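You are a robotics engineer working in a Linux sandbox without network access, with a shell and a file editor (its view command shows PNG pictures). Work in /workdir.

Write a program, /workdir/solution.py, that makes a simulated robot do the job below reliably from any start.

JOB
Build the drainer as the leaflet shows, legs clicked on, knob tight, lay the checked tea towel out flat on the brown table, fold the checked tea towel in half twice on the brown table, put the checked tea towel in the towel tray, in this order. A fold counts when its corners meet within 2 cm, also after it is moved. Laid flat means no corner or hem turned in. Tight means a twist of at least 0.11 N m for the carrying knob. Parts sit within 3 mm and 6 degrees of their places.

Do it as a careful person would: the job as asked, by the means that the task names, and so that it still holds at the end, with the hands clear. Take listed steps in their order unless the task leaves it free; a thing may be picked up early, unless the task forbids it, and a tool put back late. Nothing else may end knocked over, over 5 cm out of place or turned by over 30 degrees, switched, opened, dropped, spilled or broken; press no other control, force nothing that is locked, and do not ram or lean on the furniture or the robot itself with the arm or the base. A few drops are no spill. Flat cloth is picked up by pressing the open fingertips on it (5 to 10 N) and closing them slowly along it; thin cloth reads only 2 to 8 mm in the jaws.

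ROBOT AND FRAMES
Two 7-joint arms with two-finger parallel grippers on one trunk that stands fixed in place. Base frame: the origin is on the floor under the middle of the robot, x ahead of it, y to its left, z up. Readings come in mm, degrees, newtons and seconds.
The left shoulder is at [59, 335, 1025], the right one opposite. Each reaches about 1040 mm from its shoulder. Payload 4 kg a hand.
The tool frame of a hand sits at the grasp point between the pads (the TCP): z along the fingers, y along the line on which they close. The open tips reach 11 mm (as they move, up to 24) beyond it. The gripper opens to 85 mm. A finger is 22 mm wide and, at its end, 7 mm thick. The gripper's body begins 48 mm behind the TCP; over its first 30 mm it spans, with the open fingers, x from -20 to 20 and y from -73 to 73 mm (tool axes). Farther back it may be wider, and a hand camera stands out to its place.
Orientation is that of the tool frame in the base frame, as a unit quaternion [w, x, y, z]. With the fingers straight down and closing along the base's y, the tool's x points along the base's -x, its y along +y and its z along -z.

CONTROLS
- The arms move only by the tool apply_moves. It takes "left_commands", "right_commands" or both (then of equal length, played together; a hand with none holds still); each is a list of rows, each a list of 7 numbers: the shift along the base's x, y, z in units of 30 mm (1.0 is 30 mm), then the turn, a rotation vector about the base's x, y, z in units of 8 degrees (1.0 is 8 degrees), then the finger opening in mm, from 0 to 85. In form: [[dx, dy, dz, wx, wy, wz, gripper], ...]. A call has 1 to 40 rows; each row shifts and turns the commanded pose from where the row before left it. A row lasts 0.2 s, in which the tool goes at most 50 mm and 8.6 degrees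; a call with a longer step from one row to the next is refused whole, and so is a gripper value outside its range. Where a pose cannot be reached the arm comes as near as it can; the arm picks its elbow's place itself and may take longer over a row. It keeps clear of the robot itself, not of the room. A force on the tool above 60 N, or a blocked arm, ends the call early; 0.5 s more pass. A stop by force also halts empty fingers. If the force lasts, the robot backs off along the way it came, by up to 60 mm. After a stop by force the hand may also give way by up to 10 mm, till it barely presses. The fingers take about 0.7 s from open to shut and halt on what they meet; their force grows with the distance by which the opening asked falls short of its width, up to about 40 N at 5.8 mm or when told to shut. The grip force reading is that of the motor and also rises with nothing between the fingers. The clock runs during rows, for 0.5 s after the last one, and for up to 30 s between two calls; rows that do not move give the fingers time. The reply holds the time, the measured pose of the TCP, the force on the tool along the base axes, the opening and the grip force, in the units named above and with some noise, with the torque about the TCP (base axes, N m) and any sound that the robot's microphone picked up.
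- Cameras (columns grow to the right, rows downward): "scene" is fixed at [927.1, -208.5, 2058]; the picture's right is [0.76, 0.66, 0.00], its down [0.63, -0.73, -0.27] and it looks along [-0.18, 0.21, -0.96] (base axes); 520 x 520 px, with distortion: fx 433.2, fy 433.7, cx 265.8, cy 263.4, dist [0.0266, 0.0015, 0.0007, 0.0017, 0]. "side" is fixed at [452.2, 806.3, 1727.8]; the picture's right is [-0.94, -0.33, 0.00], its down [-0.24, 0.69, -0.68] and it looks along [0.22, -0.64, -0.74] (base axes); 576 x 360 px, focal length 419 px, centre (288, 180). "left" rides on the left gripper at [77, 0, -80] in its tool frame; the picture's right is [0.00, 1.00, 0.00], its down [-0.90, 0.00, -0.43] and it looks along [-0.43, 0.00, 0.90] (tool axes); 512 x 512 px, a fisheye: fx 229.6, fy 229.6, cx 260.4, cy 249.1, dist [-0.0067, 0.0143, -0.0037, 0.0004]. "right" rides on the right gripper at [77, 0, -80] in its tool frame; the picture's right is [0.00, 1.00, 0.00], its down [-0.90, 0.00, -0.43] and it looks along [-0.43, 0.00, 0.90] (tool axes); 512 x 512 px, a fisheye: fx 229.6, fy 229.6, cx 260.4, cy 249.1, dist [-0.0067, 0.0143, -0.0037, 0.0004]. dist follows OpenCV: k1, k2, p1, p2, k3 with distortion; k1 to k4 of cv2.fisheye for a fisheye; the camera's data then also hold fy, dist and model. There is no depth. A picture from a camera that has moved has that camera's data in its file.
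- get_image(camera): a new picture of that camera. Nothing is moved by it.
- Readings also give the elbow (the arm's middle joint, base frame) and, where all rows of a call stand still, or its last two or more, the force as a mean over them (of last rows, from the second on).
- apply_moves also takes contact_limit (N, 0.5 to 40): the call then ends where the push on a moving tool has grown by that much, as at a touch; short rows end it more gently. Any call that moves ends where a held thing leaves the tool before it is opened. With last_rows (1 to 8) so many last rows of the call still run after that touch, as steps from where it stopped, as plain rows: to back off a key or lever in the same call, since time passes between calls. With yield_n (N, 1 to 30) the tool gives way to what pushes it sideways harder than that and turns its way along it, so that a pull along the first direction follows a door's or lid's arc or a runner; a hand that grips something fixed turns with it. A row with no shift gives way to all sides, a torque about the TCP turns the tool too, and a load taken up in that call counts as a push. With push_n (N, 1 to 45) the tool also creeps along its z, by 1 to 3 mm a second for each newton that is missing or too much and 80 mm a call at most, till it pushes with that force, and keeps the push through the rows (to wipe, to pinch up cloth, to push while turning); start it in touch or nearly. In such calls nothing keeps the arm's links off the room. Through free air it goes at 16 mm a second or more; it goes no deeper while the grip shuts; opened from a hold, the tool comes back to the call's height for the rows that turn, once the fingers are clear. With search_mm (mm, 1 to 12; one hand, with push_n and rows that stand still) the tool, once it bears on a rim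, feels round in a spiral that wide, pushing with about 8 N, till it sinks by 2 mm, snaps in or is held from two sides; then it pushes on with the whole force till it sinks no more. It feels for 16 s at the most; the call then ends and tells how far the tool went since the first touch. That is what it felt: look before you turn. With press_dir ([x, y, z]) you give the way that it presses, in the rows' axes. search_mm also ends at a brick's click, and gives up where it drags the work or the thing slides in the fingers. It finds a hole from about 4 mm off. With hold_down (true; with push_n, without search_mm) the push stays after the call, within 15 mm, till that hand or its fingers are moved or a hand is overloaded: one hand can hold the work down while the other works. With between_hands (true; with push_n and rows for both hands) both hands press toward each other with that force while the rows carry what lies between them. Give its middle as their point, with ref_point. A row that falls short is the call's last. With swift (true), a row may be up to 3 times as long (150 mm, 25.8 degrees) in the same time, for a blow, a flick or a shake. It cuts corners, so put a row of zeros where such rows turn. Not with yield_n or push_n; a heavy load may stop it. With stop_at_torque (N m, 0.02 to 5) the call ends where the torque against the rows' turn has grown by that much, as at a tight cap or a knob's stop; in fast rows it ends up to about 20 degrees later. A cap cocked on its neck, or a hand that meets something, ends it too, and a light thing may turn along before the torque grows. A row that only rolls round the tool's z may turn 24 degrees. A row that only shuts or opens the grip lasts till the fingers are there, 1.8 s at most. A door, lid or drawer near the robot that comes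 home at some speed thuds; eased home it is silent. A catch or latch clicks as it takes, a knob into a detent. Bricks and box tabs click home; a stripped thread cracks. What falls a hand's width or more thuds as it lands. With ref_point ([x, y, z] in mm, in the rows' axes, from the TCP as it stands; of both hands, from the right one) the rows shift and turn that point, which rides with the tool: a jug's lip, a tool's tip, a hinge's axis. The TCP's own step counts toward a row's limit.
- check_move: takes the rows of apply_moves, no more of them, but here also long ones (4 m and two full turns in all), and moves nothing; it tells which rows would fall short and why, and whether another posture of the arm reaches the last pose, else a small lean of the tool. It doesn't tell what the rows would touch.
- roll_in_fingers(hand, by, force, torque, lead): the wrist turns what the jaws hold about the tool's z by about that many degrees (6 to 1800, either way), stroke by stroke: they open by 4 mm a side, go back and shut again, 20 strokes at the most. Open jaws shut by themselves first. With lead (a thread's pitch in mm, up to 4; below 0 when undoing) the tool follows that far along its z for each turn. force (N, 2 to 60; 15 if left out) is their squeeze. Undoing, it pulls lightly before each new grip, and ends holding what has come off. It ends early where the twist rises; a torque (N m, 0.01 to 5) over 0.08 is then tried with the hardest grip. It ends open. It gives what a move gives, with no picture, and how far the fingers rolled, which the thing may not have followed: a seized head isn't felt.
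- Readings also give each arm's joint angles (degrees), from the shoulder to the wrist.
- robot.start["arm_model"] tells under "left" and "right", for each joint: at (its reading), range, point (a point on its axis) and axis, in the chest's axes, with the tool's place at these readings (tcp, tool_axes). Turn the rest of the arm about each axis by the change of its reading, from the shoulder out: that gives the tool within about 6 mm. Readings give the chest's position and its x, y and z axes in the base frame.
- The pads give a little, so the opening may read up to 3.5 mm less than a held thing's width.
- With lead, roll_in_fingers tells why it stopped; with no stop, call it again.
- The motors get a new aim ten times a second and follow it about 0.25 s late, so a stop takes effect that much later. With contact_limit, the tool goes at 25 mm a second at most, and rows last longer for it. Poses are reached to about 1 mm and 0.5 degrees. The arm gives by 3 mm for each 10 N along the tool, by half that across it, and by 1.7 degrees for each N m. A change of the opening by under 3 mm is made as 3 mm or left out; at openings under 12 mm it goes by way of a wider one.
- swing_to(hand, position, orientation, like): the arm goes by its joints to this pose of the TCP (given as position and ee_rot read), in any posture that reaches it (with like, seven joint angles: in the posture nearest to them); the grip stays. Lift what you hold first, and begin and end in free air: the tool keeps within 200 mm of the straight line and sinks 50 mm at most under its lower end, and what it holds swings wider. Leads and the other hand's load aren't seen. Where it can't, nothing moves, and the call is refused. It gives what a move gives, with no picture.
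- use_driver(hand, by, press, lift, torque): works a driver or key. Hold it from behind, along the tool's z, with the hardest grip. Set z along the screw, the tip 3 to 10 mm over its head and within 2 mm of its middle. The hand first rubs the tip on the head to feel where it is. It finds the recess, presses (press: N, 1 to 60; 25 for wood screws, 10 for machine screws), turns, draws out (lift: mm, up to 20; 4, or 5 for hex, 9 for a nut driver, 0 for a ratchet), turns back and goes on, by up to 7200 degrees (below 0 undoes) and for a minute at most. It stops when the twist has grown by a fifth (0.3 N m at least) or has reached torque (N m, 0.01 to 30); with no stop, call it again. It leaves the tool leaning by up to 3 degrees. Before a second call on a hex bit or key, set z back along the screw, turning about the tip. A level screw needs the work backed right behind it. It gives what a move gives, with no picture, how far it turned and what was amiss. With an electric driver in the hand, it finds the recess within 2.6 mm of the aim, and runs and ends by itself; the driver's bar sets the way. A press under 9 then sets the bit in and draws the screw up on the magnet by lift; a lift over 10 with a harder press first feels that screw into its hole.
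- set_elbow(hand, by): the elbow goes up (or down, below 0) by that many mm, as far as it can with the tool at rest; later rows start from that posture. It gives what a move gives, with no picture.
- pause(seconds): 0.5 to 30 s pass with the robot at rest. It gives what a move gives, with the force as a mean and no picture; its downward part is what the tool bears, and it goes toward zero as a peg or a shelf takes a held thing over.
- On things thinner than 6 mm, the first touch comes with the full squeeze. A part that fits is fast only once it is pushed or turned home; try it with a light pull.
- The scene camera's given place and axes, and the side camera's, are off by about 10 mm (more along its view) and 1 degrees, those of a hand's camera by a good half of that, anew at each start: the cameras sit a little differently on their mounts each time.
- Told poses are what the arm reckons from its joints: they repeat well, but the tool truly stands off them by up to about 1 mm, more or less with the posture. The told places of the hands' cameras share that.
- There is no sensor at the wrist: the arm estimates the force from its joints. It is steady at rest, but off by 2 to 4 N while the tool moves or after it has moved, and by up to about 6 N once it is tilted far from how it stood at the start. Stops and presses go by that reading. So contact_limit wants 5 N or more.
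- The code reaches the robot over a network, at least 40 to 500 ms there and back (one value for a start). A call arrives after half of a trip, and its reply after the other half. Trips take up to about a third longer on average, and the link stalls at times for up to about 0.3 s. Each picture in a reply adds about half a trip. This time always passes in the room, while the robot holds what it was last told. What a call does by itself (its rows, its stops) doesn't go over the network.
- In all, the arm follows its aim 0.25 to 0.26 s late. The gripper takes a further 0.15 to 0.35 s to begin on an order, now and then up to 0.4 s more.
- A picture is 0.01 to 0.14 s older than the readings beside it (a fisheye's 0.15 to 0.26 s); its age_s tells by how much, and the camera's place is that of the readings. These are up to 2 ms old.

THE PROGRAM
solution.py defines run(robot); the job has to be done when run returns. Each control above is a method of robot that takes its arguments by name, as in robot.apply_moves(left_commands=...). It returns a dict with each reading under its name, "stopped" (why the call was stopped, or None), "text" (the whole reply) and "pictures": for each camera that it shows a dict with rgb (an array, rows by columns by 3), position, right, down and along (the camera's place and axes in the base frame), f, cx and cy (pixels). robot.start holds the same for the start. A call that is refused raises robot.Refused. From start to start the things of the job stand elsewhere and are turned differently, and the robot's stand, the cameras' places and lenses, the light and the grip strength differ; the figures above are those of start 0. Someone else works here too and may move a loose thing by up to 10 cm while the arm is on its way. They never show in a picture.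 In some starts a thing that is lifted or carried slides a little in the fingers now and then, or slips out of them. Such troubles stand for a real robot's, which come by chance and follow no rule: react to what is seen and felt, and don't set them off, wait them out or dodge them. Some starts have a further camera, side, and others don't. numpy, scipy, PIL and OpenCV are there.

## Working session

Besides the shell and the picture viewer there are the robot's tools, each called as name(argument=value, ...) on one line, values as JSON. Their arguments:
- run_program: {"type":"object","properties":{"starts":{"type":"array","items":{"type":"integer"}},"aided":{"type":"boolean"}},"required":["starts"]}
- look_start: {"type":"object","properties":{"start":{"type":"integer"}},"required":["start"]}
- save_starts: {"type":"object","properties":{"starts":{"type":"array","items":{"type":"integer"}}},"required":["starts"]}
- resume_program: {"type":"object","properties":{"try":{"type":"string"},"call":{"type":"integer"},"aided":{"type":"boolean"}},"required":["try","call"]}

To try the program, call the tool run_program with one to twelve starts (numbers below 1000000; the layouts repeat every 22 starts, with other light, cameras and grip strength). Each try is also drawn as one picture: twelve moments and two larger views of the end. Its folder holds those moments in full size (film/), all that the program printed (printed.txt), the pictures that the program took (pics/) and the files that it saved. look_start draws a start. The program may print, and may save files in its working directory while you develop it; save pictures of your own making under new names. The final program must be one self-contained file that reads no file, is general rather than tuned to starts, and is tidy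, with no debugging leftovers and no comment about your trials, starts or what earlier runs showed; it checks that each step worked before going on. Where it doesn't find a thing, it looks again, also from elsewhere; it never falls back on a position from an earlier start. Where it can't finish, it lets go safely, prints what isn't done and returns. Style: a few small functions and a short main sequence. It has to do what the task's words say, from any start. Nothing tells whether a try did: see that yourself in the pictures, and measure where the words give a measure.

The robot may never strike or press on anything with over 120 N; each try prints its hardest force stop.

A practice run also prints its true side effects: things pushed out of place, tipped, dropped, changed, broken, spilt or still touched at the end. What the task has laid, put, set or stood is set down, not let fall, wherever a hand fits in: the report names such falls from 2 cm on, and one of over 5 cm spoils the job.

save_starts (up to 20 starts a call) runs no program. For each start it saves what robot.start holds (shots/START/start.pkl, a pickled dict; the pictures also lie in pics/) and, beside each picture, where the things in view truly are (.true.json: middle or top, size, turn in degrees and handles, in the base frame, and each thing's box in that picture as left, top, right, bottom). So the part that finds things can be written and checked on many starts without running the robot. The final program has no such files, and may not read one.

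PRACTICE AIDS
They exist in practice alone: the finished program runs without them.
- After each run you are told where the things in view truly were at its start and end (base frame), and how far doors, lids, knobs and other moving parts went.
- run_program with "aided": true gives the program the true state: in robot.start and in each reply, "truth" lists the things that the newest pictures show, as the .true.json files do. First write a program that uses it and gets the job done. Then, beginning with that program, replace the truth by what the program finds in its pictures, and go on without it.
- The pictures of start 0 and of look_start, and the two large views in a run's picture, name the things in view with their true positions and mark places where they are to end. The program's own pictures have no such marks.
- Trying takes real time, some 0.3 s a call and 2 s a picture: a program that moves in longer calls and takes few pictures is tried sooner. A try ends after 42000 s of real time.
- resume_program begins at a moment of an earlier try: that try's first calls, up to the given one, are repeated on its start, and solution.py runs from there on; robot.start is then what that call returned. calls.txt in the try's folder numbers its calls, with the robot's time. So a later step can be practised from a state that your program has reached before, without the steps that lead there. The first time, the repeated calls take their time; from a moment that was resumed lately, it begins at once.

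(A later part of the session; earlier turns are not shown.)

run_program(starts=[0,1,2,3,5,6,13,14,15,16,19], aided=true)

```text
start 0: the program ran to its end; ended at 248 s after 103 calls; force stops 0; side effects: cd leg on the floor; cd cup on the floor; cd leg on the floor; cd cup on the floor; cd leg on the floor; cd cup on the floor; picture: runs/011_start0/film.png
truly, at the start (base frame, mm): drainer base middle [610.0, 358.0, 754.0], turned -99.0 degrees; hole plate middle [809.0, 374.0, 755.0], turned -88.0 degrees; cutlery cup middle [725.0, 188.0, 789.0], turned -90.0 degrees; cutlery cup middle [617.0, 175.0, 789.0], turned -103.0 degrees; cutlery cup middle [708.0, 84.0, 789.0], turned -92.0 degrees; cutlery cup middle [652.0, -84.0, 789.0], turned -70.0 degrees; marker ring middle [548.0, -72.0, 744.0], turned -97.0 degrees; drainer leg middle [673.0, 219.0, 773.0], turned -83.0 degrees; drainer leg middle [605.0, 56.0, 773.0], turned -85.0 degrees; drainer leg middle [572.0, 240.0, 773.0], turned -87.0 degrees; drainer leg middle [644.0, 44.0, 773.0], turned -126.0 degrees; carrying knob middle [608.0, -14.0, 773.0], turned -75.0 degrees; checked tea towel middle [820.0, -42.0, 759.0], its own corners [[788.0, -34.0, 741.0], [814.0, -189.0, 741.0], [760.0, 1.0, 767.0], [782.0, 147.0, 746.0]], 17% lying open; brown table top [810.0, -10.0, 740.0], turned -90.0 degrees; towel tray top [695.0, -420.0, 744.0], turned -90.0 degrees
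truly, at the end (base frame, mm): drainer base middle [610.0, 358.0, 754.0], turned -99.0 degrees; hole plate middle [809.0, 374.0, 755.0], turned -88.0 degrees; cutlery cup middle [204.0, 620.0, 26.0], turned -89.0 degrees; cutlery cup middle [428.0, 174.0, 49.0], turned -115.0 degrees; drainer leg middle [261.0, 92.0, 8.0], turned -43.0 degrees; drainer leg middle [613.0, 37.0, 748.0], turned 31.0 degrees; checked tea towel middle [720.0, -422.0, 756.0], its own corners [[644.0, -505.0, 763.0], [588.0, -397.0, 746.0], [570.0, -422.0, 752.0], [661.0, -508.0, 753.0]], 21% lying open; brown table top [810.0, -10.0, 740.0], turned -90.0 degrees; towel tray top [695.0, -420.0, 744.0], turned -90.0 degrees; towel tray middle [695.0, -420.0, 755.0], turned -90.0 degrees; long divider middle [695.0, -706.0, 756.0], turned 0.0 degrees; short divider middle [695.0, -742.0, 756.0], turned 0.0 degrees

start 1: the program crashed; ended at 96 s after 33 calls; force stops 0; side effects: cd leg on the floor; cd cup on the floor; cd leg on the floor; cd cup on the floor; cd leg on the floor; cd cup on the floor; picture: runs/011_start1/film.png
truly, at the start (base frame, mm): drainer base middle [622.0, 393.0, 754.0], turned -91.0 degrees; hole plate middle [807.0, 372.0, 755.0], turned -90.0 degrees; cutlery cup middle [752.0, 180.0, 789.0], turned -85.0 degrees; cutlery cup middle [640.0, 173.0, 789.0], turned -123.0 degrees; cutlery cup middle [665.0, 57.0, 789.0], turned -62.0 degrees; cutlery cup middle [656.0, -100.0, 789.0], turned -93.0 degrees; marker ring middle [584.0, -109.0, 744.0], turned -90.0 degrees; drainer leg middle [557.0, 236.0, 773.0], turned -95.0 degrees; drainer leg middle [523.0, 221.0, 773.0], turned -88.0 degrees; drainer leg middle [634.0, 268.0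, 773.0], turned -105.0 degrees; drainer leg middle [660.0, -17.0, 773.0], turned -55.0 degrees; carrying knob middle [597.0, 55.0, 773.0], turned -92.0 degrees; checked tea towel middle [820.0, -42.0, 759.0], its own corners [[788.0, -34.0, 741.0], [814.0, -189.0, 741.0], [760.0, 1.0, 767.0], [782.0, 147.0, 746.0]], 17% lying open; brown table top [810.0, -10.0, 740.0], turned -90.0 degrees; towel tray top [695.0, -420.0, 744.0], turned -90.0 degrees
truly, at the end (base frame, mm): drainer base middle [622.0, 393.0, 754.0], turned -91.0 degrees; hole plate middle [807.0, 372.0, 755.0], turned -90.0 degrees; cutlery cup middle [191.0, 434.0, 26.0], turned 36.0 degrees; cutlery cup middle [401.0, 198.0, 26.0], turned -100.0 degrees; cutlery cup middle [561.0, 326.0, 26.0], turned -33.0 degrees; cutlery cup middle [556.0, -643.0, 26.0], turned -168.0 degrees; marker ring middle [433.0, 24.0, 4.0], turned -122.0 degrees; drainer leg middle [429.0, 238.0, 33.0], turned -156.0 degrees; drainer leg middle [455.0, 66.0, 8.0], turned 8.0 degrees; drainer leg middle [351.0, 403.0, 8.0], turned 27.0 degrees; drainer leg middle [273.0, -132.0, 8.0], turned -88.0 degrees; carrying knob middle [305.0, 67.0, 13.0], turned 9.0 degrees; checked tea towel middle [500.0, -101.0, 14.0], its own corners [[521.0, 116.0, 1.0], [462.0, -215.0, 35.0], [505.0, -311.0, 1.0], [506.0, 102.0, 1.0]], 23% lying open; brown table top [810.0, -10.0, 740.0], turned -90.0 degrees; towel tray top [695.0, -420.0, 744.0], turned -90.0 degrees; towel tray middle [695.0, -420.0, 755.0], turned -90.0 degrees
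Traceback (most recent call last):
  File "solution.py", line 332, in run
    XY, mask, C = look(A, 'o1')
                  ~~~~^^^^^^^^^
  File "solution.py", line 256, in look
    return (*towel_mask([snap(A, h, name + h) for h in HANDS], z), towel(A, name))
             ~~~~~~~~~~^^^^^^^^^^^^^^^^^^^^^^^^^^^^^^^^^^^^^^^^^^
  File "solution.py", line 242, in towel_mask
    return G[..., :2], lab == 1 + np.argmax(ndimage.sum(m, lab, range(1, n + 1)))
                                  ~~~~~~~~~^^^^^^^^^^^^^^^^^^^^^^^^^^^^^^^^^^^^^^
ValueError: attempt to get argmax of an empty sequence

start 2: the program ran to its end; ended at 231 s after 96 calls; force stops 0; side effects: cd leg on the floor; cd cup on the floor; cd leg on the floor; cd cup on the floor; cd leg on the floor; cd leg on the floor; picture: runs/011_start2/film.png
truly, at the start (base frame, mm): drainer base middle [617.0, 394.0, 754.0], turned -93.0 degrees; hole plate middle [809.0, 345.0, 755.0], turned -97.0 degrees; cutlery cup middle [647.0, 204.0, 789.0], turned -64.0 degrees; cutlery cup middle [723.0, 116.0, 789.0], turned -85.0 degrees; cutlery cup middle [641.0, 85.0, 789.0], turned -87.0 degrees; cutlery cup middle [682.0, -132.0, 789.0], turned -86.0 degrees; marker ring middle [535.0, 45.0, 744.0], turned -74.0 degrees; drainer leg middle [534.0, 238.0, 773.0], turned -78.0 degrees; drainer leg middle [579.0, 164.0, 773.0], turned -55.0 degrees; drainer leg middle [536.0, 123.0, 773.0], turned -66.0 degrees; drainer leg middle [609.0, -37.0, 773.0], turned -59.0 degrees; carrying knob middle [651.0, 14.0, 773.0], turned -84.0 degrees; checked tea towel middle [820.0, -42.0, 759.0], its own corners [[788.0, -34.0, 741.0], [814.0, -189.0, 741.0], [760.0, 1.0, 767.0], [782.0, 147.0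, 746.0]], 17% lying open; brown table top [810.0, -10.0, 740.0], turned -90.0 degrees; towel tray top [695.0, -420.0, 744.0], turned -90.0 degrees; towel tray middle [695.0, -420.0, 755.0], turned -90.0 degrees
truly, at the end (base frame, mm): drainer base middle [617.0, 394.0, 754.0], turned -93.0 degrees; hole plate middle [809.0, 345.0, 755.0], turned -97.0 degrees; cutlery cup middle [258.0, 323.0, 26.0], turned -141.0 degrees; cutlery cup middle [178.0, 49.0, 95.0], turned -61.0 degrees; cutlery cup middle [340.0, -130.0, 26.0], turned -92.0 degrees; drainer leg middle [407.0, 103.0, 8.0], turned -10.0 degrees; drainer leg middle [440.0, 93.0, 8.0], turned 15.0 degrees; drainer leg middle [455.0, -334.0, 8.0], turned -175.0 degrees; carrying knob middle [415.0, -67.0, 13.0], turned 17.0 degrees; checked tea towel middle [672.0, -408.0, 759.0], its own corners [[508.0, -480.0, 745.0], [600.0, -241.0, 741.0], [683.0, -428.0, 746.0], [626.0, -494.0, 745.0]], 30% lying open; brown table top [810.0, -10.0, 740.0], turned -90.0 degrees; towel tray top [695.0, -420.0, 744.0], turned -90.0 degrees; towel tray middle [695.0, -420.0, 755.0], turned -90.0 degrees; long divider middle [695.0, -706.0, 756.0], turned 0.0 degrees; short divider middle [695.0, -742.0, 756.0], turned 0.0 degrees

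start 3: the program ran to its end; ended at 223 s after 96 calls; force stops 0; side effects: cd leg on the floor; cd cup on the floor; cd leg on the floor; cd cup on the floor; cd leg on the floor; cd cup on the floor; picture: runs/011_start3/film.png
truly, at the start (base frame, mm): drainer base middle [618.0, 369.0, 754.0], turned -92.0 degrees; hole plate middle [809.0, 372.0, 755.0], turned -88.0 degrees; cutlery cup middle [679.0, 214.0, 789.0], turned -74.0 degrees; cutlery cup middle [707.0, 41.0, 789.0], turned -75.0 degrees; cutlery cup middle [699.0, -43.0, 789.0], turned -92.0 degrees; cutlery cup middle [705.0, -135.0, 789.0], turned -71.0 degrees; marker ring middle [557.0, -126.0, 744.0], turned -111.0 degrees; drainer leg middle [543.0, 226.0, 773.0], turned -117.0 degrees; drainer leg middle [592.0, 142.0, 773.0], turned -73.0 degrees; drainer leg middle [561.0, 179.0, 773.0], turned -89.0 degrees; drainer leg middle [678.0, 121.0, 773.0], turned -54.0 degrees; carrying knob middle [559.0, 5.0, 773.0], turned -57.0 degrees; checked tea towel middle [820.0, -42.0, 759.0], its own corners [[788.0, -34.0, 741.0], [814.0, -189.0, 741.0], [760.0, 1.0, 767.0], [782.0, 147.0, 746.0]], 17% lying open; brown table top [810.0, -10.0, 740.0], turned -90.0 degrees; towel tray top [695.0, -420.0, 744.0], turned -90.0 degrees; towel tray middle [695.0, -420.0, 755.0], turned -90.0 degrees
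truly, at the end (base frame, mm): drainer base middle [618.0, 369.0, 754.0], turned -92.0 degrees; hole plate middle [809.0, 372.0, 755.0], turned -88.0 degrees; cutlery cup middle [519.0, 125.0, 26.0], turned -132.0 degrees; cutlery cup middle [553.0, -217.0, 26.0], turned -174.0 degrees; cutlery cup middle [522.0, -461.0, 26.0], turned -166.0 degrees; cutlery cup middle [296.0, -76.0, 49.0], turned -146.0 degrees; marker ring middle [444.0, -160.0, 4.0], turned 137.0 degrees; drainer leg middle [258.0, 280.0, 8.0], turned -126.0 degrees; carrying knob middle [466.0, -111.0, 13.0], turned -173.0 degrees; checked tea towel middle [714.0, -396.0, 759.0], its own corners [[533.0, -419.0, 786.0], [587.0, -361.0, 745.0], [676.0, -484.0, 753.0], [666.0, -469.0, 752.0]], 24% lying open; brown table top [810.0, -10.0, 740.0], turned -90.0 degrees; towel tray top [695.0, -420.0, 744.0], turned -90.0 degrees; towel tray middle [695.0, -420.0, 755.0], turned -90.0 degrees; long divider middle [695.0, -706.0, 756.0], turned 0.0 degrees; short divider middle [695.0, -742.0, 756.0], turned 0.0 degrees

start 5: the program ran to its end; ended at 235 s after 106 calls; force stops 0; side effects: cd leg on the floor; cd cup on the floor; cd leg on the floor; cd leg on the floor; cd cup on the floor; cd leg on the floor; picture: runs/011_start5/film.png
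truly, at the start (base frame, mm): drainer base middle [610.0, 387.0, 754.0], turned -101.0 degrees; hole plate middle [807.0, 385.0, 755.0], turned -93.0 degrees; cutlery cup middle [712.0, 79.0, 789.0], turned -99.0 degrees; cutlery cup middle [621.0, 170.0, 789.0], turned -109.0 degrees; cutlery cup middle [616.0, 25.0, 789.0], turned -99.0 degrees; cutlery cup middle [714.0, -106.0, 789.0], turned -122.0 degrees; marker ring middle [601.0, -87.0, 744.0], turned -73.0 degrees; drainer leg middle [677.0, 246.0, 773.0], turned -55.0 degrees; drainer leg middle [545.0, 202.0, 773.0], turned -123.0 degrees; drainer leg middle [544.0, 149.0, 773.0], turned -107.0 degrees; drainer leg middle [524.0, 70.0, 773.0], turned -101.0 degrees; carrying knob middle [541.0, 10.0, 773.0], turned -81.0 degrees; checked tea towel middle [820.0, -42.0, 759.0], its own corners [[788.0, -34.0, 741.0], [814.0, -189.0, 741.0], [760.0, 1.0, 767.0], [782.0, 147.0, 746.0]], 17% lying open; brown table top [810.0, -10.0, 740.0], turned -90.0 degrees; towel tray top [695.0, -420.0, 744.0], turned -90.0 degrees; towel tray middle [695.0, -420.0, 755.0], turned -90.0 degrees
truly, at the end (base frame, mm): drainer base middle [610.0, 387.0, 754.0], turned -101.0 degrees; hole plate middle [807.0, 385.0, 755.0], turned -93.0 degrees; cutlery cup middle [438.0, -10.0, 26.0], turned 4.0 degrees; cutlery cup middle [575.0, 280.0, 766.0], turned -93.0 degrees; cutlery cup middle [-5.0, 351.0, 26.0], turned -117.0 degrees; cutlery cup middle [964.0, -47.0, 766.0], turned -180.0 degrees; marker ring middle [218.0, -14.0, 50.0], turned -88.0 degrees; drainer leg middle [487.0, 223.0, 8.0], turned 151.0 degrees; drainer leg middle [405.0, 386.0, 8.0], turned -149.0 degrees; carrying knob middle [263.0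, -98.0, 13.0], turned -70.0 degrees; checked tea towel middle [743.0, -417.0, 754.0], its own corners [[634.0, -511.0, 745.0], [620.0, -488.0, 745.0], [672.0, -392.0, 745.0], [659.0, -520.0, 747.0]], 23% lying open; brown table top [810.0, -10.0, 740.0], turned -90.0 degrees; towel tray top [695.0, -420.0, 744.0], turned -90.0 degrees; towel tray middle [695.0, -420.0, 755.0], turned -90.0 degrees; long divider middle [695.0, -706.0, 756.0], turned 0.0 degrees; short divider middle [695.0, -742.0, 756.0], turned 0.0 degrees

start 6: the program ran to its end; ended at 128 s after 50 calls; force stops 0; side effects: cd leg on the floor; cd leg on the floor; cd cup on the floor; cd leg on the floor; cd cup on the floor; cd leg on the floor; picture: runs/011_start6/film.png
truly, at the start (base frame, mm): drainer base middle [621.0, 420.0, 754.0], turned -91.0 degrees; hole plate middle [811.0, 383.0, 755.0], turned -96.0 degrees; cutlery cup middle [623.0, 234.0, 789.0], turned -100.0 degrees; cutlery cup middle [720.0, 96.0, 789.0], turned -86.0 degrees; cutlery cup middle [659.0, 21.0, 789.0], turned -87.0 degrees; cutlery cup middle [656.0, -65.0, 789.0], turned -70.0 degrees; marker ring middle [648.0, -171.0, 744.0], turned -124.0 degrees; drainer leg middle [552.0, 275.0, 773.0], turned -107.0 degrees; drainer leg middle [624.0, 291.0, 773.0], turned -117.0 degrees; drainer leg middle [557.0, 232.0, 773.0], turned -80.0 degrees; drainer leg middle [616.0, 141.0, 773.0], turned -104.0 degrees; carrying knob middle [623.0, 81.0, 773.0], turned -96.0 degrees; checked tea towel middle [820.0, -42.0, 759.0], its own corners [[788.0, -34.0, 741.0], [814.0, -189.0, 741.0], [760.0, 1.0, 767.0], [782.0, 147.0, 746.0]], 17% lying open; brown table top [810.0, -10.0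, 740.0], turned -90.0 degrees; towel tray top [695.0, -420.0, 744.0], turned -90.0 degrees; towel tray middle [695.0, -420.0, 755.0], turned -90.0 degrees
truly, at the end (base frame, mm): drainer base middle [621.0, 420.0, 754.0], turned -91.0 degrees; hole plate middle [811.0, 383.0, 755.0], turned -96.0 degrees; cutlery cup middle [174.0, 57.0, 71.0], turned 2.0 degrees; cutlery cup middle [500.0, 171.0, 26.0], turned -48.0 degrees; cutlery cup middle [218.0, 152.0, 26.0], turned -144.0 degrees; cutlery cup middle [536.0, -44.0, 26.0], turned -58.0 degrees; drainer leg middle [391.0, 568.0, 8.0], turned 92.0 degrees; drainer leg middle [464.0, 350.0, 8.0], turned 150.0 degrees; drainer leg middle [429.0, 230.0, 33.0], turned -65.0 degrees; drainer leg middle [318.0, -107.0, 8.0], turned -27.0 degrees; carrying knob middle [468.0, -125.0, 13.0], turned -96.0 degrees; checked tea towel middle [586.0, 230.0, 721.0], its own corners [[875.0, 277.0, 741.0], [500.0, 183.0, 661.0], [485.0, 136.0, 526.0], [527.0, 188.0, 741.0]], 27% lying open; brown table top [810.0, -10.0, 740.0], turned -90.0 degrees; towel tray top [695.0, -420.0, 744.0], turned -90.0 degrees; towel tray middle [695.0, -420.0, 755.0], turned -90.0 degrees

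start 13: the program ran to its end; ended at 266 s after 108 calls; force stops 0; side effects: cd leg on the floor; cd cup on the floor; cd leg on the floor; cd cup on the floor; cd leg on the floor; cd cup on the floor; picture: runs/011_start13/film.png
truly, at the start (base frame, mm): drainer base middle [627.0, 373.0, 754.0], turned -88.0 degrees; hole plate middle [812.0, 411.0, 755.0], turned -88.0 degrees; cutlery cup middle [665.0, 212.0, 789.0], turned -103.0 degrees; cutlery cup middle [706.0, 61.0, 789.0], turned -90.0 degrees; cutlery cup middle [641.0, 129.0, 789.0], turned -89.0 degrees; cutlery cup middle [641.0, -75.0, 789.0], turned -112.0 degrees; marker ring middle [627.0, -177.0, 744.0], turned -88.0 degrees; drainer leg middle [589.0, 203.0, 773.0], turned -67.0 degrees; drainer leg middle [535.0, 244.0, 773.0], turned -79.0 degrees; drainer leg middle [602.0, 256.0, 773.0], turned -75.0 degrees; drainer leg middle [681.0, -2.0, 773.0], turned -75.0 degrees; carrying knob middle [561.0, 27.0, 773.0], turned -101.0 degrees; checked tea towel middle [820.0, -42.0, 759.0], its own corners [[788.0, -34.0, 741.0], [814.0, -189.0, 741.0], [760.0, 1.0, 767.0], [782.0, 147.0, 746.0]], 17% lying open; brown table top [810.0, -10.0, 740.0], turned -90.0 degrees; towel tray top [695.0, -420.0, 744.0], turned -90.0 degrees; towel tray middle [695.0, -420.0, 755.0], turned -90.0 degrees
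truly, at the end (base frame, mm): drainer base middle [627.0, 373.0, 754.0], turned -88.0 degrees; hole plate middle [812.0, 411.0, 755.0], turned -88.0 degrees; cutlery cup middle [535.0, 183.0, 26.0], turned -106.0 degrees; cutlery cup middle [319.0, 620.0, 26.0], turned 92.0 degrees; cutlery cup middle [111.0, 606.0, 26.0], turned 109.0 degrees; cutlery cup middle [543.0, -58.0, 26.0], turned -66.0 degrees; marker ring middle [414.0, -207.0, 4.0], turned 33.0 degrees; drainer leg middle [444.0, 376.0, 8.0], turned -19.0 degrees; drainer leg middle [387.0, 360.0, 8.0], turned -174.0 degrees; drainer leg middle [440.0, 301.0, 8.0], turned 164.0 degrees; drainer leg middle [411.0, -75.0, 8.0], turned 36.0 degrees; carrying knob middle [258.0, -202.0, 13.0], turned -143.0 degrees; checked tea towel middle [697.0, -157.0, 743.0], its own corners [[564.0, -241.0, 743.0], [568.0, -239.0, 741.0], [584.0, -247.0, 741.0], [577.0, -249.0, 745.0]], 26% lying open; brown table top [810.0, -10.0, 740.0], turned -90.0 degrees; towel tray top [695.0, -420.0, 744.0], turned -90.0 degrees; towel tray middle [695.0, -420.0, 755.0], turned -90.0 degrees

start 14: the program ran to its end; ended at 154 s after 54 calls; force stops 0; side effects: cd leg on the floor; cd cup on the floor; cd leg on the floor; cd leg on the floor; cd cup on the floor; cd leg on the floor; picture: runs/011_start14/film.png
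truly, at the start (base frame, mm): drainer base middle [608.0, 363.0, 754.0], turned -80.0 degrees; hole plate middle [816.0, 372.0, 755.0], turned -90.0 degrees; cutlery cup middle [722.0, 223.0, 789.0], turned -89.0 degrees; cutlery cup middle [707.0, 136.0, 789.0], turned -73.0 degrees; cutlery cup middle [687.0, 25.0, 789.0], turned -70.0 degrees; cutlery cup middle [683.0, -106.0, 789.0], turned -94.0 degrees; marker ring middle [617.0, -59.0, 744.0], turned -113.0 degrees; drainer leg middle [594.0, 210.0, 773.0], turned -68.0 degrees; drainer leg middle [540.0, 233.0, 773.0], turned -60.0 degrees; drainer leg middle [655.0, 239.0, 773.0], turned -88.0 degrees; drainer leg middle [579.0, 43.0, 773.0], turned -126.0 degrees; carrying knob middle [612.0, 95.0, 773.0], turned -74.0 degrees; checked tea towel middle [820.0, -42.0, 759.0], its own corners [[788.0, -34.0, 741.0], [814.0, -189.0, 741.0], [760.0, 1.0, 767.0], [782.0, 147.0, 746.0]], 17% lying open; brown table top [810.0, -10.0, 740.0], turned -90.0 degrees; towel tray top [695.0, -420.0, 744.0], turned -90.0 degrees; towel tray middle [695.0, -420.0, 755.0], turned -90.0 degrees
truly, at the end (base frame, mm): drainer base middle [610.0, 451.0, 754.0], turned -79.0 degrees; hole plate middle [816.0, 372.0, 755.0], turned -90.0 degrees; cutlery cup middle [516.0, 240.0, 26.0], turned -78.0 degrees; cutlery cup middle [208.0, -68.0, 71.0], turned -49.0 degrees; cutlery cup middle [347.0, 416.0, 26.0], turned -171.0 degrees; cutlery cup middle [297.0, -81.0, 26.0], turned -105.0 degrees; marker ring middle [433.0, -109.0, 4.0], turned -97.0 degrees; drainer leg middle [420.0, 382.0, 8.0], turned -1.0 degrees; drainer leg middle [412.0, 284.0, 8.0], turned 13.0 degrees; drainer leg middle [425.0, 241.0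, 8.0], turned -78.0 degrees; drainer leg middle [280.0, -387.0, 8.0], turned 172.0 degrees; carrying knob middle [684.0, 8.0, 13.0], turned -15.0 degrees; checked tea towel middle [619.0, -257.0, 749.0], its own corners [[645.0, -276.0, 741.0], [862.0, -296.0, 741.0], [557.0, -288.0, 769.0], [451.0, -144.0, 650.0]], 36% lying open; brown table top [810.0, -10.0, 740.0], turned -90.0 degrees; towel tray top [695.0, -420.0, 744.0], turned -90.0 degrees; towel tray middle [695.0, -420.0, 755.0], turned -90.0 degrees

start 15: the program ran to its end; ended at 256 s after 107 calls; force stops 0; side effects: cd leg on the floor; cd cup on the floor; cd leg on the floor; cd cup on the floor; cd leg on the floor; cd cup on the floor; picture: runs/011_start15/film.png
truly, at the start (base frame, mm): drainer base middle [622.0, 400.0, 754.0], turned -83.0 degrees; hole plate middle [812.0, 355.0, 755.0], turned -89.0 degrees; cutlery cup middle [753.0, 220.0, 789.0], turned -86.0 degrees; cutlery cup middle [673.0, 115.0, 789.0], turned -123.0 degrees; cutlery cup middle [675.0, 31.0, 789.0], turned -109.0 degrees; cutlery cup middle [716.0, -141.0, 789.0], turned -71.0 degrees; marker ring middle [565.0, -116.0, 744.0], turned -69.0 degrees; drainer leg middle [662.0, 246.0, 773.0], turned -60.0 degrees; drainer leg middle [607.0, 260.0, 773.0], turned -106.0 degrees; drainer leg middle [605.0, 80.0, 773.0], turned -72.0 degrees; drainer leg middle [615.0, -20.0, 773.0], turned -66.0 degrees; carrying knob middle [634.0, -72.0, 773.0], turned -110.0 degrees; checked tea towel middle [820.0, -42.0, 759.0], its own corners [[788.0, -34.0, 741.0], [814.0, -189.0, 741.0], [760.0, 1.0, 767.0], [782.0, 147.0, 746.0]], 17% lying open; brown table top [810.0, -10.0, 740.0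], turned -90.0 degrees; towel tray top [695.0, -420.0, 744.0], turned -90.0 degrees
truly, at the end (base frame, mm): drainer base middle [622.0, 400.0, 754.0], turned -83.0 degrees; hole plate middle [812.0, 355.0, 755.0], turned -89.0 degrees; cutlery cup middle [61.0, -352.0, 49.0], turned -41.0 degrees; cutlery cup middle [70.0, -300.0, 26.0], turned -104.0 degrees; cutlery cup middle [75.0, -345.0, 123.0], turned -82.0 degrees; marker ring middle [432.0, -163.0, 4.0], turned -103.0 degrees; drainer leg middle [227.0, 252.0, 8.0], turned 92.0 degrees; drainer leg middle [267.0, 273.0, 8.0], turned -177.0 degrees; drainer leg middle [381.0, -367.0, 8.0], turned -11.0 degrees; carrying knob middle [372.0, 288.0, 13.0], turned -141.0 degrees; checked tea towel middle [743.0, -414.0, 755.0], its own corners [[631.0, -488.0, 748.0], [670.0, -506.0, 745.0], [546.0, -415.0, 745.0], [677.0, -504.0, 751.0]], 24% lying open; brown table top [810.0, -10.0, 740.0], turned -90.0 degrees; towel tray top [695.0, -420.0, 744.0], turned -90.0 degrees; towel tray middle [695.0, -420.0, 755.0], turned -90.0 degrees; long divider middle [695.0, -706.0, 756.0], turned 0.0 degrees; short divider middle [695.0, -742.0, 756.0], turned 0.0 degrees

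start 16: the program ran to its end; ended at 226 s after 91 calls; force stops 0; side effects: cd leg on the floor; cd cup on the floor; cd leg on the floor; cd cup on the floor; cd leg on the floor; cd cup on the floor; picture: runs/011_start16/film.png
truly, at the start (base frame, mm): drainer base middle [618.0, 418.0, 754.0], turned -100.0 degrees; hole plate middle [812.0, 379.0, 755.0], turned -93.0 degrees; cutlery cup middle [708.0, 165.0, 789.0], turned -66.0 degrees; cutlery cup middle [624.0, 180.0, 789.0], turned -95.0 degrees; cutlery cup middle [624.0, 37.0, 789.0], turned -106.0 degrees; cutlery cup middle [652.0, -111.0, 789.0], turned -68.0 degrees; marker ring middle [553.0, -57.0, 744.0], turned -89.0 degrees; drainer leg middle [594.0, 123.0, 773.0], turned -83.0 degrees; drainer leg middle [590.0, 245.0, 773.0], turned -76.0 degrees; drainer leg middle [523.0, 144.0, 773.0], turned -80.0 degrees; drainer leg middle [532.0, 74.0, 773.0], turned -98.0 degrees; carrying knob middle [558.0, 16.0, 773.0], turned -76.0 degrees; checked tea towel middle [820.0, -42.0, 759.0], its own corners [[788.0, -34.0, 741.0], [814.0, -189.0, 741.0], [760.0, 1.0, 767.0], [782.0, 147.0, 746.0]], 17% lying open; brown table top [810.0, -10.0, 740.0], turned -90.0 degrees; towel tray top [695.0, -420.0, 744.0], turned -90.0 degrees; towel tray middle [695.0, -420.0, 755.0], turned -90.0 degrees
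truly, at the end (base frame, mm): drainer base middle [618.0, 418.0, 754.0], turned -100.0 degrees; hole plate middle [812.0, 379.0, 755.0], turned -93.0 degrees; cutlery cup middle [-374.0, 516.0, 26.0], turned -115.0 degrees; cutlery cup middle [-70.0, 519.0, 26.0], turned -173.0 degrees; cutlery cup middle [178.0, 558.0, 26.0], turned 16.0 degrees; cutlery cup middle [434.0, -112.0, 49.0], turned -82.0 degrees; drainer leg middle [478.0, 224.0, 8.0], turned 138.0 degrees; drainer leg middle [309.0, 318.0, 8.0], turned 130.0 degrees; drainer leg middle [446.0, 185.0, 8.0], turned -164.0 degrees; drainer leg middle [248.0, 98.0, 8.0], turned -131.0 degrees; carrying knob middle [429.0, -104.0, 37.0], turned -123.0 degrees; checked tea towel middle [707.0, -410.0, 757.0], its own corners [[512.0, -420.0, 774.0], [565.0, -339.0, 750.0], [667.0, -491.0, 747.0], [640.0, -476.0, 751.0]], 24% lying open; brown table top [810.0, -10.0, 740.0], turned -90.0 degrees; towel tray top [695.0, -420.0, 744.0], turned -90.0 degrees; towel tray middle [695.0, -420.0, 755.0], turned -90.0 degrees; long divider middle [695.0, -706.0, 756.0], turned 0.0 degrees

start 19: the program ran to its end; ended at 220 s after 96 calls; force stops 0; side effects: cd leg on the floor; cd cup on the floor; cd leg on the floor; cd cup on the floor; cd leg on the floor; cd cup on the floor; picture: runs/011_start19/film.png
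truly, at the start (base frame, mm): drainer base middle [614.0, 406.0, 754.0], turned -84.0 degrees; hole plate middle [817.0, 376.0, 755.0], turned -84.0 degrees; cutlery cup middle [711.0, 206.0, 789.0], turned -69.0 degrees; cutlery cup middle [636.0, 123.0, 789.0], turned -75.0 degrees; cutlery cup middle [713.0, 98.0, 789.0], turned -90.0 degrees; cutlery cup middle [653.0, -121.0, 789.0], turned -111.0 degrees; marker ring middle [596.0, -49.0, 744.0], turned -72.0 degrees; drainer leg middle [593.0, 234.0, 773.0], turned -121.0 degrees; drainer leg middle [530.0, 199.0, 773.0], turned -105.0 degrees; drainer leg middle [565.0, 168.0, 773.0], turned -104.0 degrees; drainer leg middle [681.0, -3.0, 773.0], turned -67.0 degrees; carrying knob middle [599.0, 10.0, 773.0], turned -84.0 degrees; checked tea towel middle [820.0, -42.0, 759.0], its own corners [[788.0, -34.0, 741.0], [814.0, -189.0, 741.0], [760.0, 1.0, 767.0], [782.0, 147.0, 746.0]], 17% lying open; brown table top [810.0, -10.0, 740.0], turned -90.0 degrees; towel tray top [695.0, -420.0, 744.0], turned -90.0 degrees; towel tray middle [695.0, -420.0, 755.0], turned -90.0 degrees
truly, at the end (base frame, mm): drainer base middle [614.0, 406.0, 754.0], turned -84.0 degrees; hole plate middle [817.0, 376.0, 755.0], turned -84.0 degrees; cutlery cup middle [50.0, 542.0, 26.0], turned -177.0 degrees; cutlery cup middle [539.0, 229.0, 26.0], turned -46.0 degrees; cutlery cup middle [267.0, 597.0, 26.0], turned 176.0 degrees; cutlery cup middle [343.0, 74.0, 26.0], turned -132.0 degrees; marker ring middle [421.0, -115.0, 4.0], turned -12.0 degrees; drainer leg middle [466.0, 71.0, 8.0], turned 161.0 degrees; drainer leg middle [404.0, 126.0, 8.0], turned -24.0 degrees; drainer leg middle [465.0, 241.0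, 8.0], turned -26.0 degrees; drainer leg middle [513.0, 16.0, 8.0], turned 137.0 degrees; carrying knob middle [435.0, -416.0, 13.0], turned 1.0 degrees; checked tea towel middle [701.0, -411.0, 758.0], its own corners [[521.0, -422.0, 780.0], [596.0, -410.0, 745.0], [642.0, -478.0, 752.0], [651.0, -460.0, 755.0]], 24% lying open; brown table top [810.0, -10.0, 740.0], turned -90.0 degrees; towel tray top [695.0, -420.0, 744.0], turned -90.0 degrees; towel tray middle [695.0, -420.0, 755.0], turned -90.0 degrees
```

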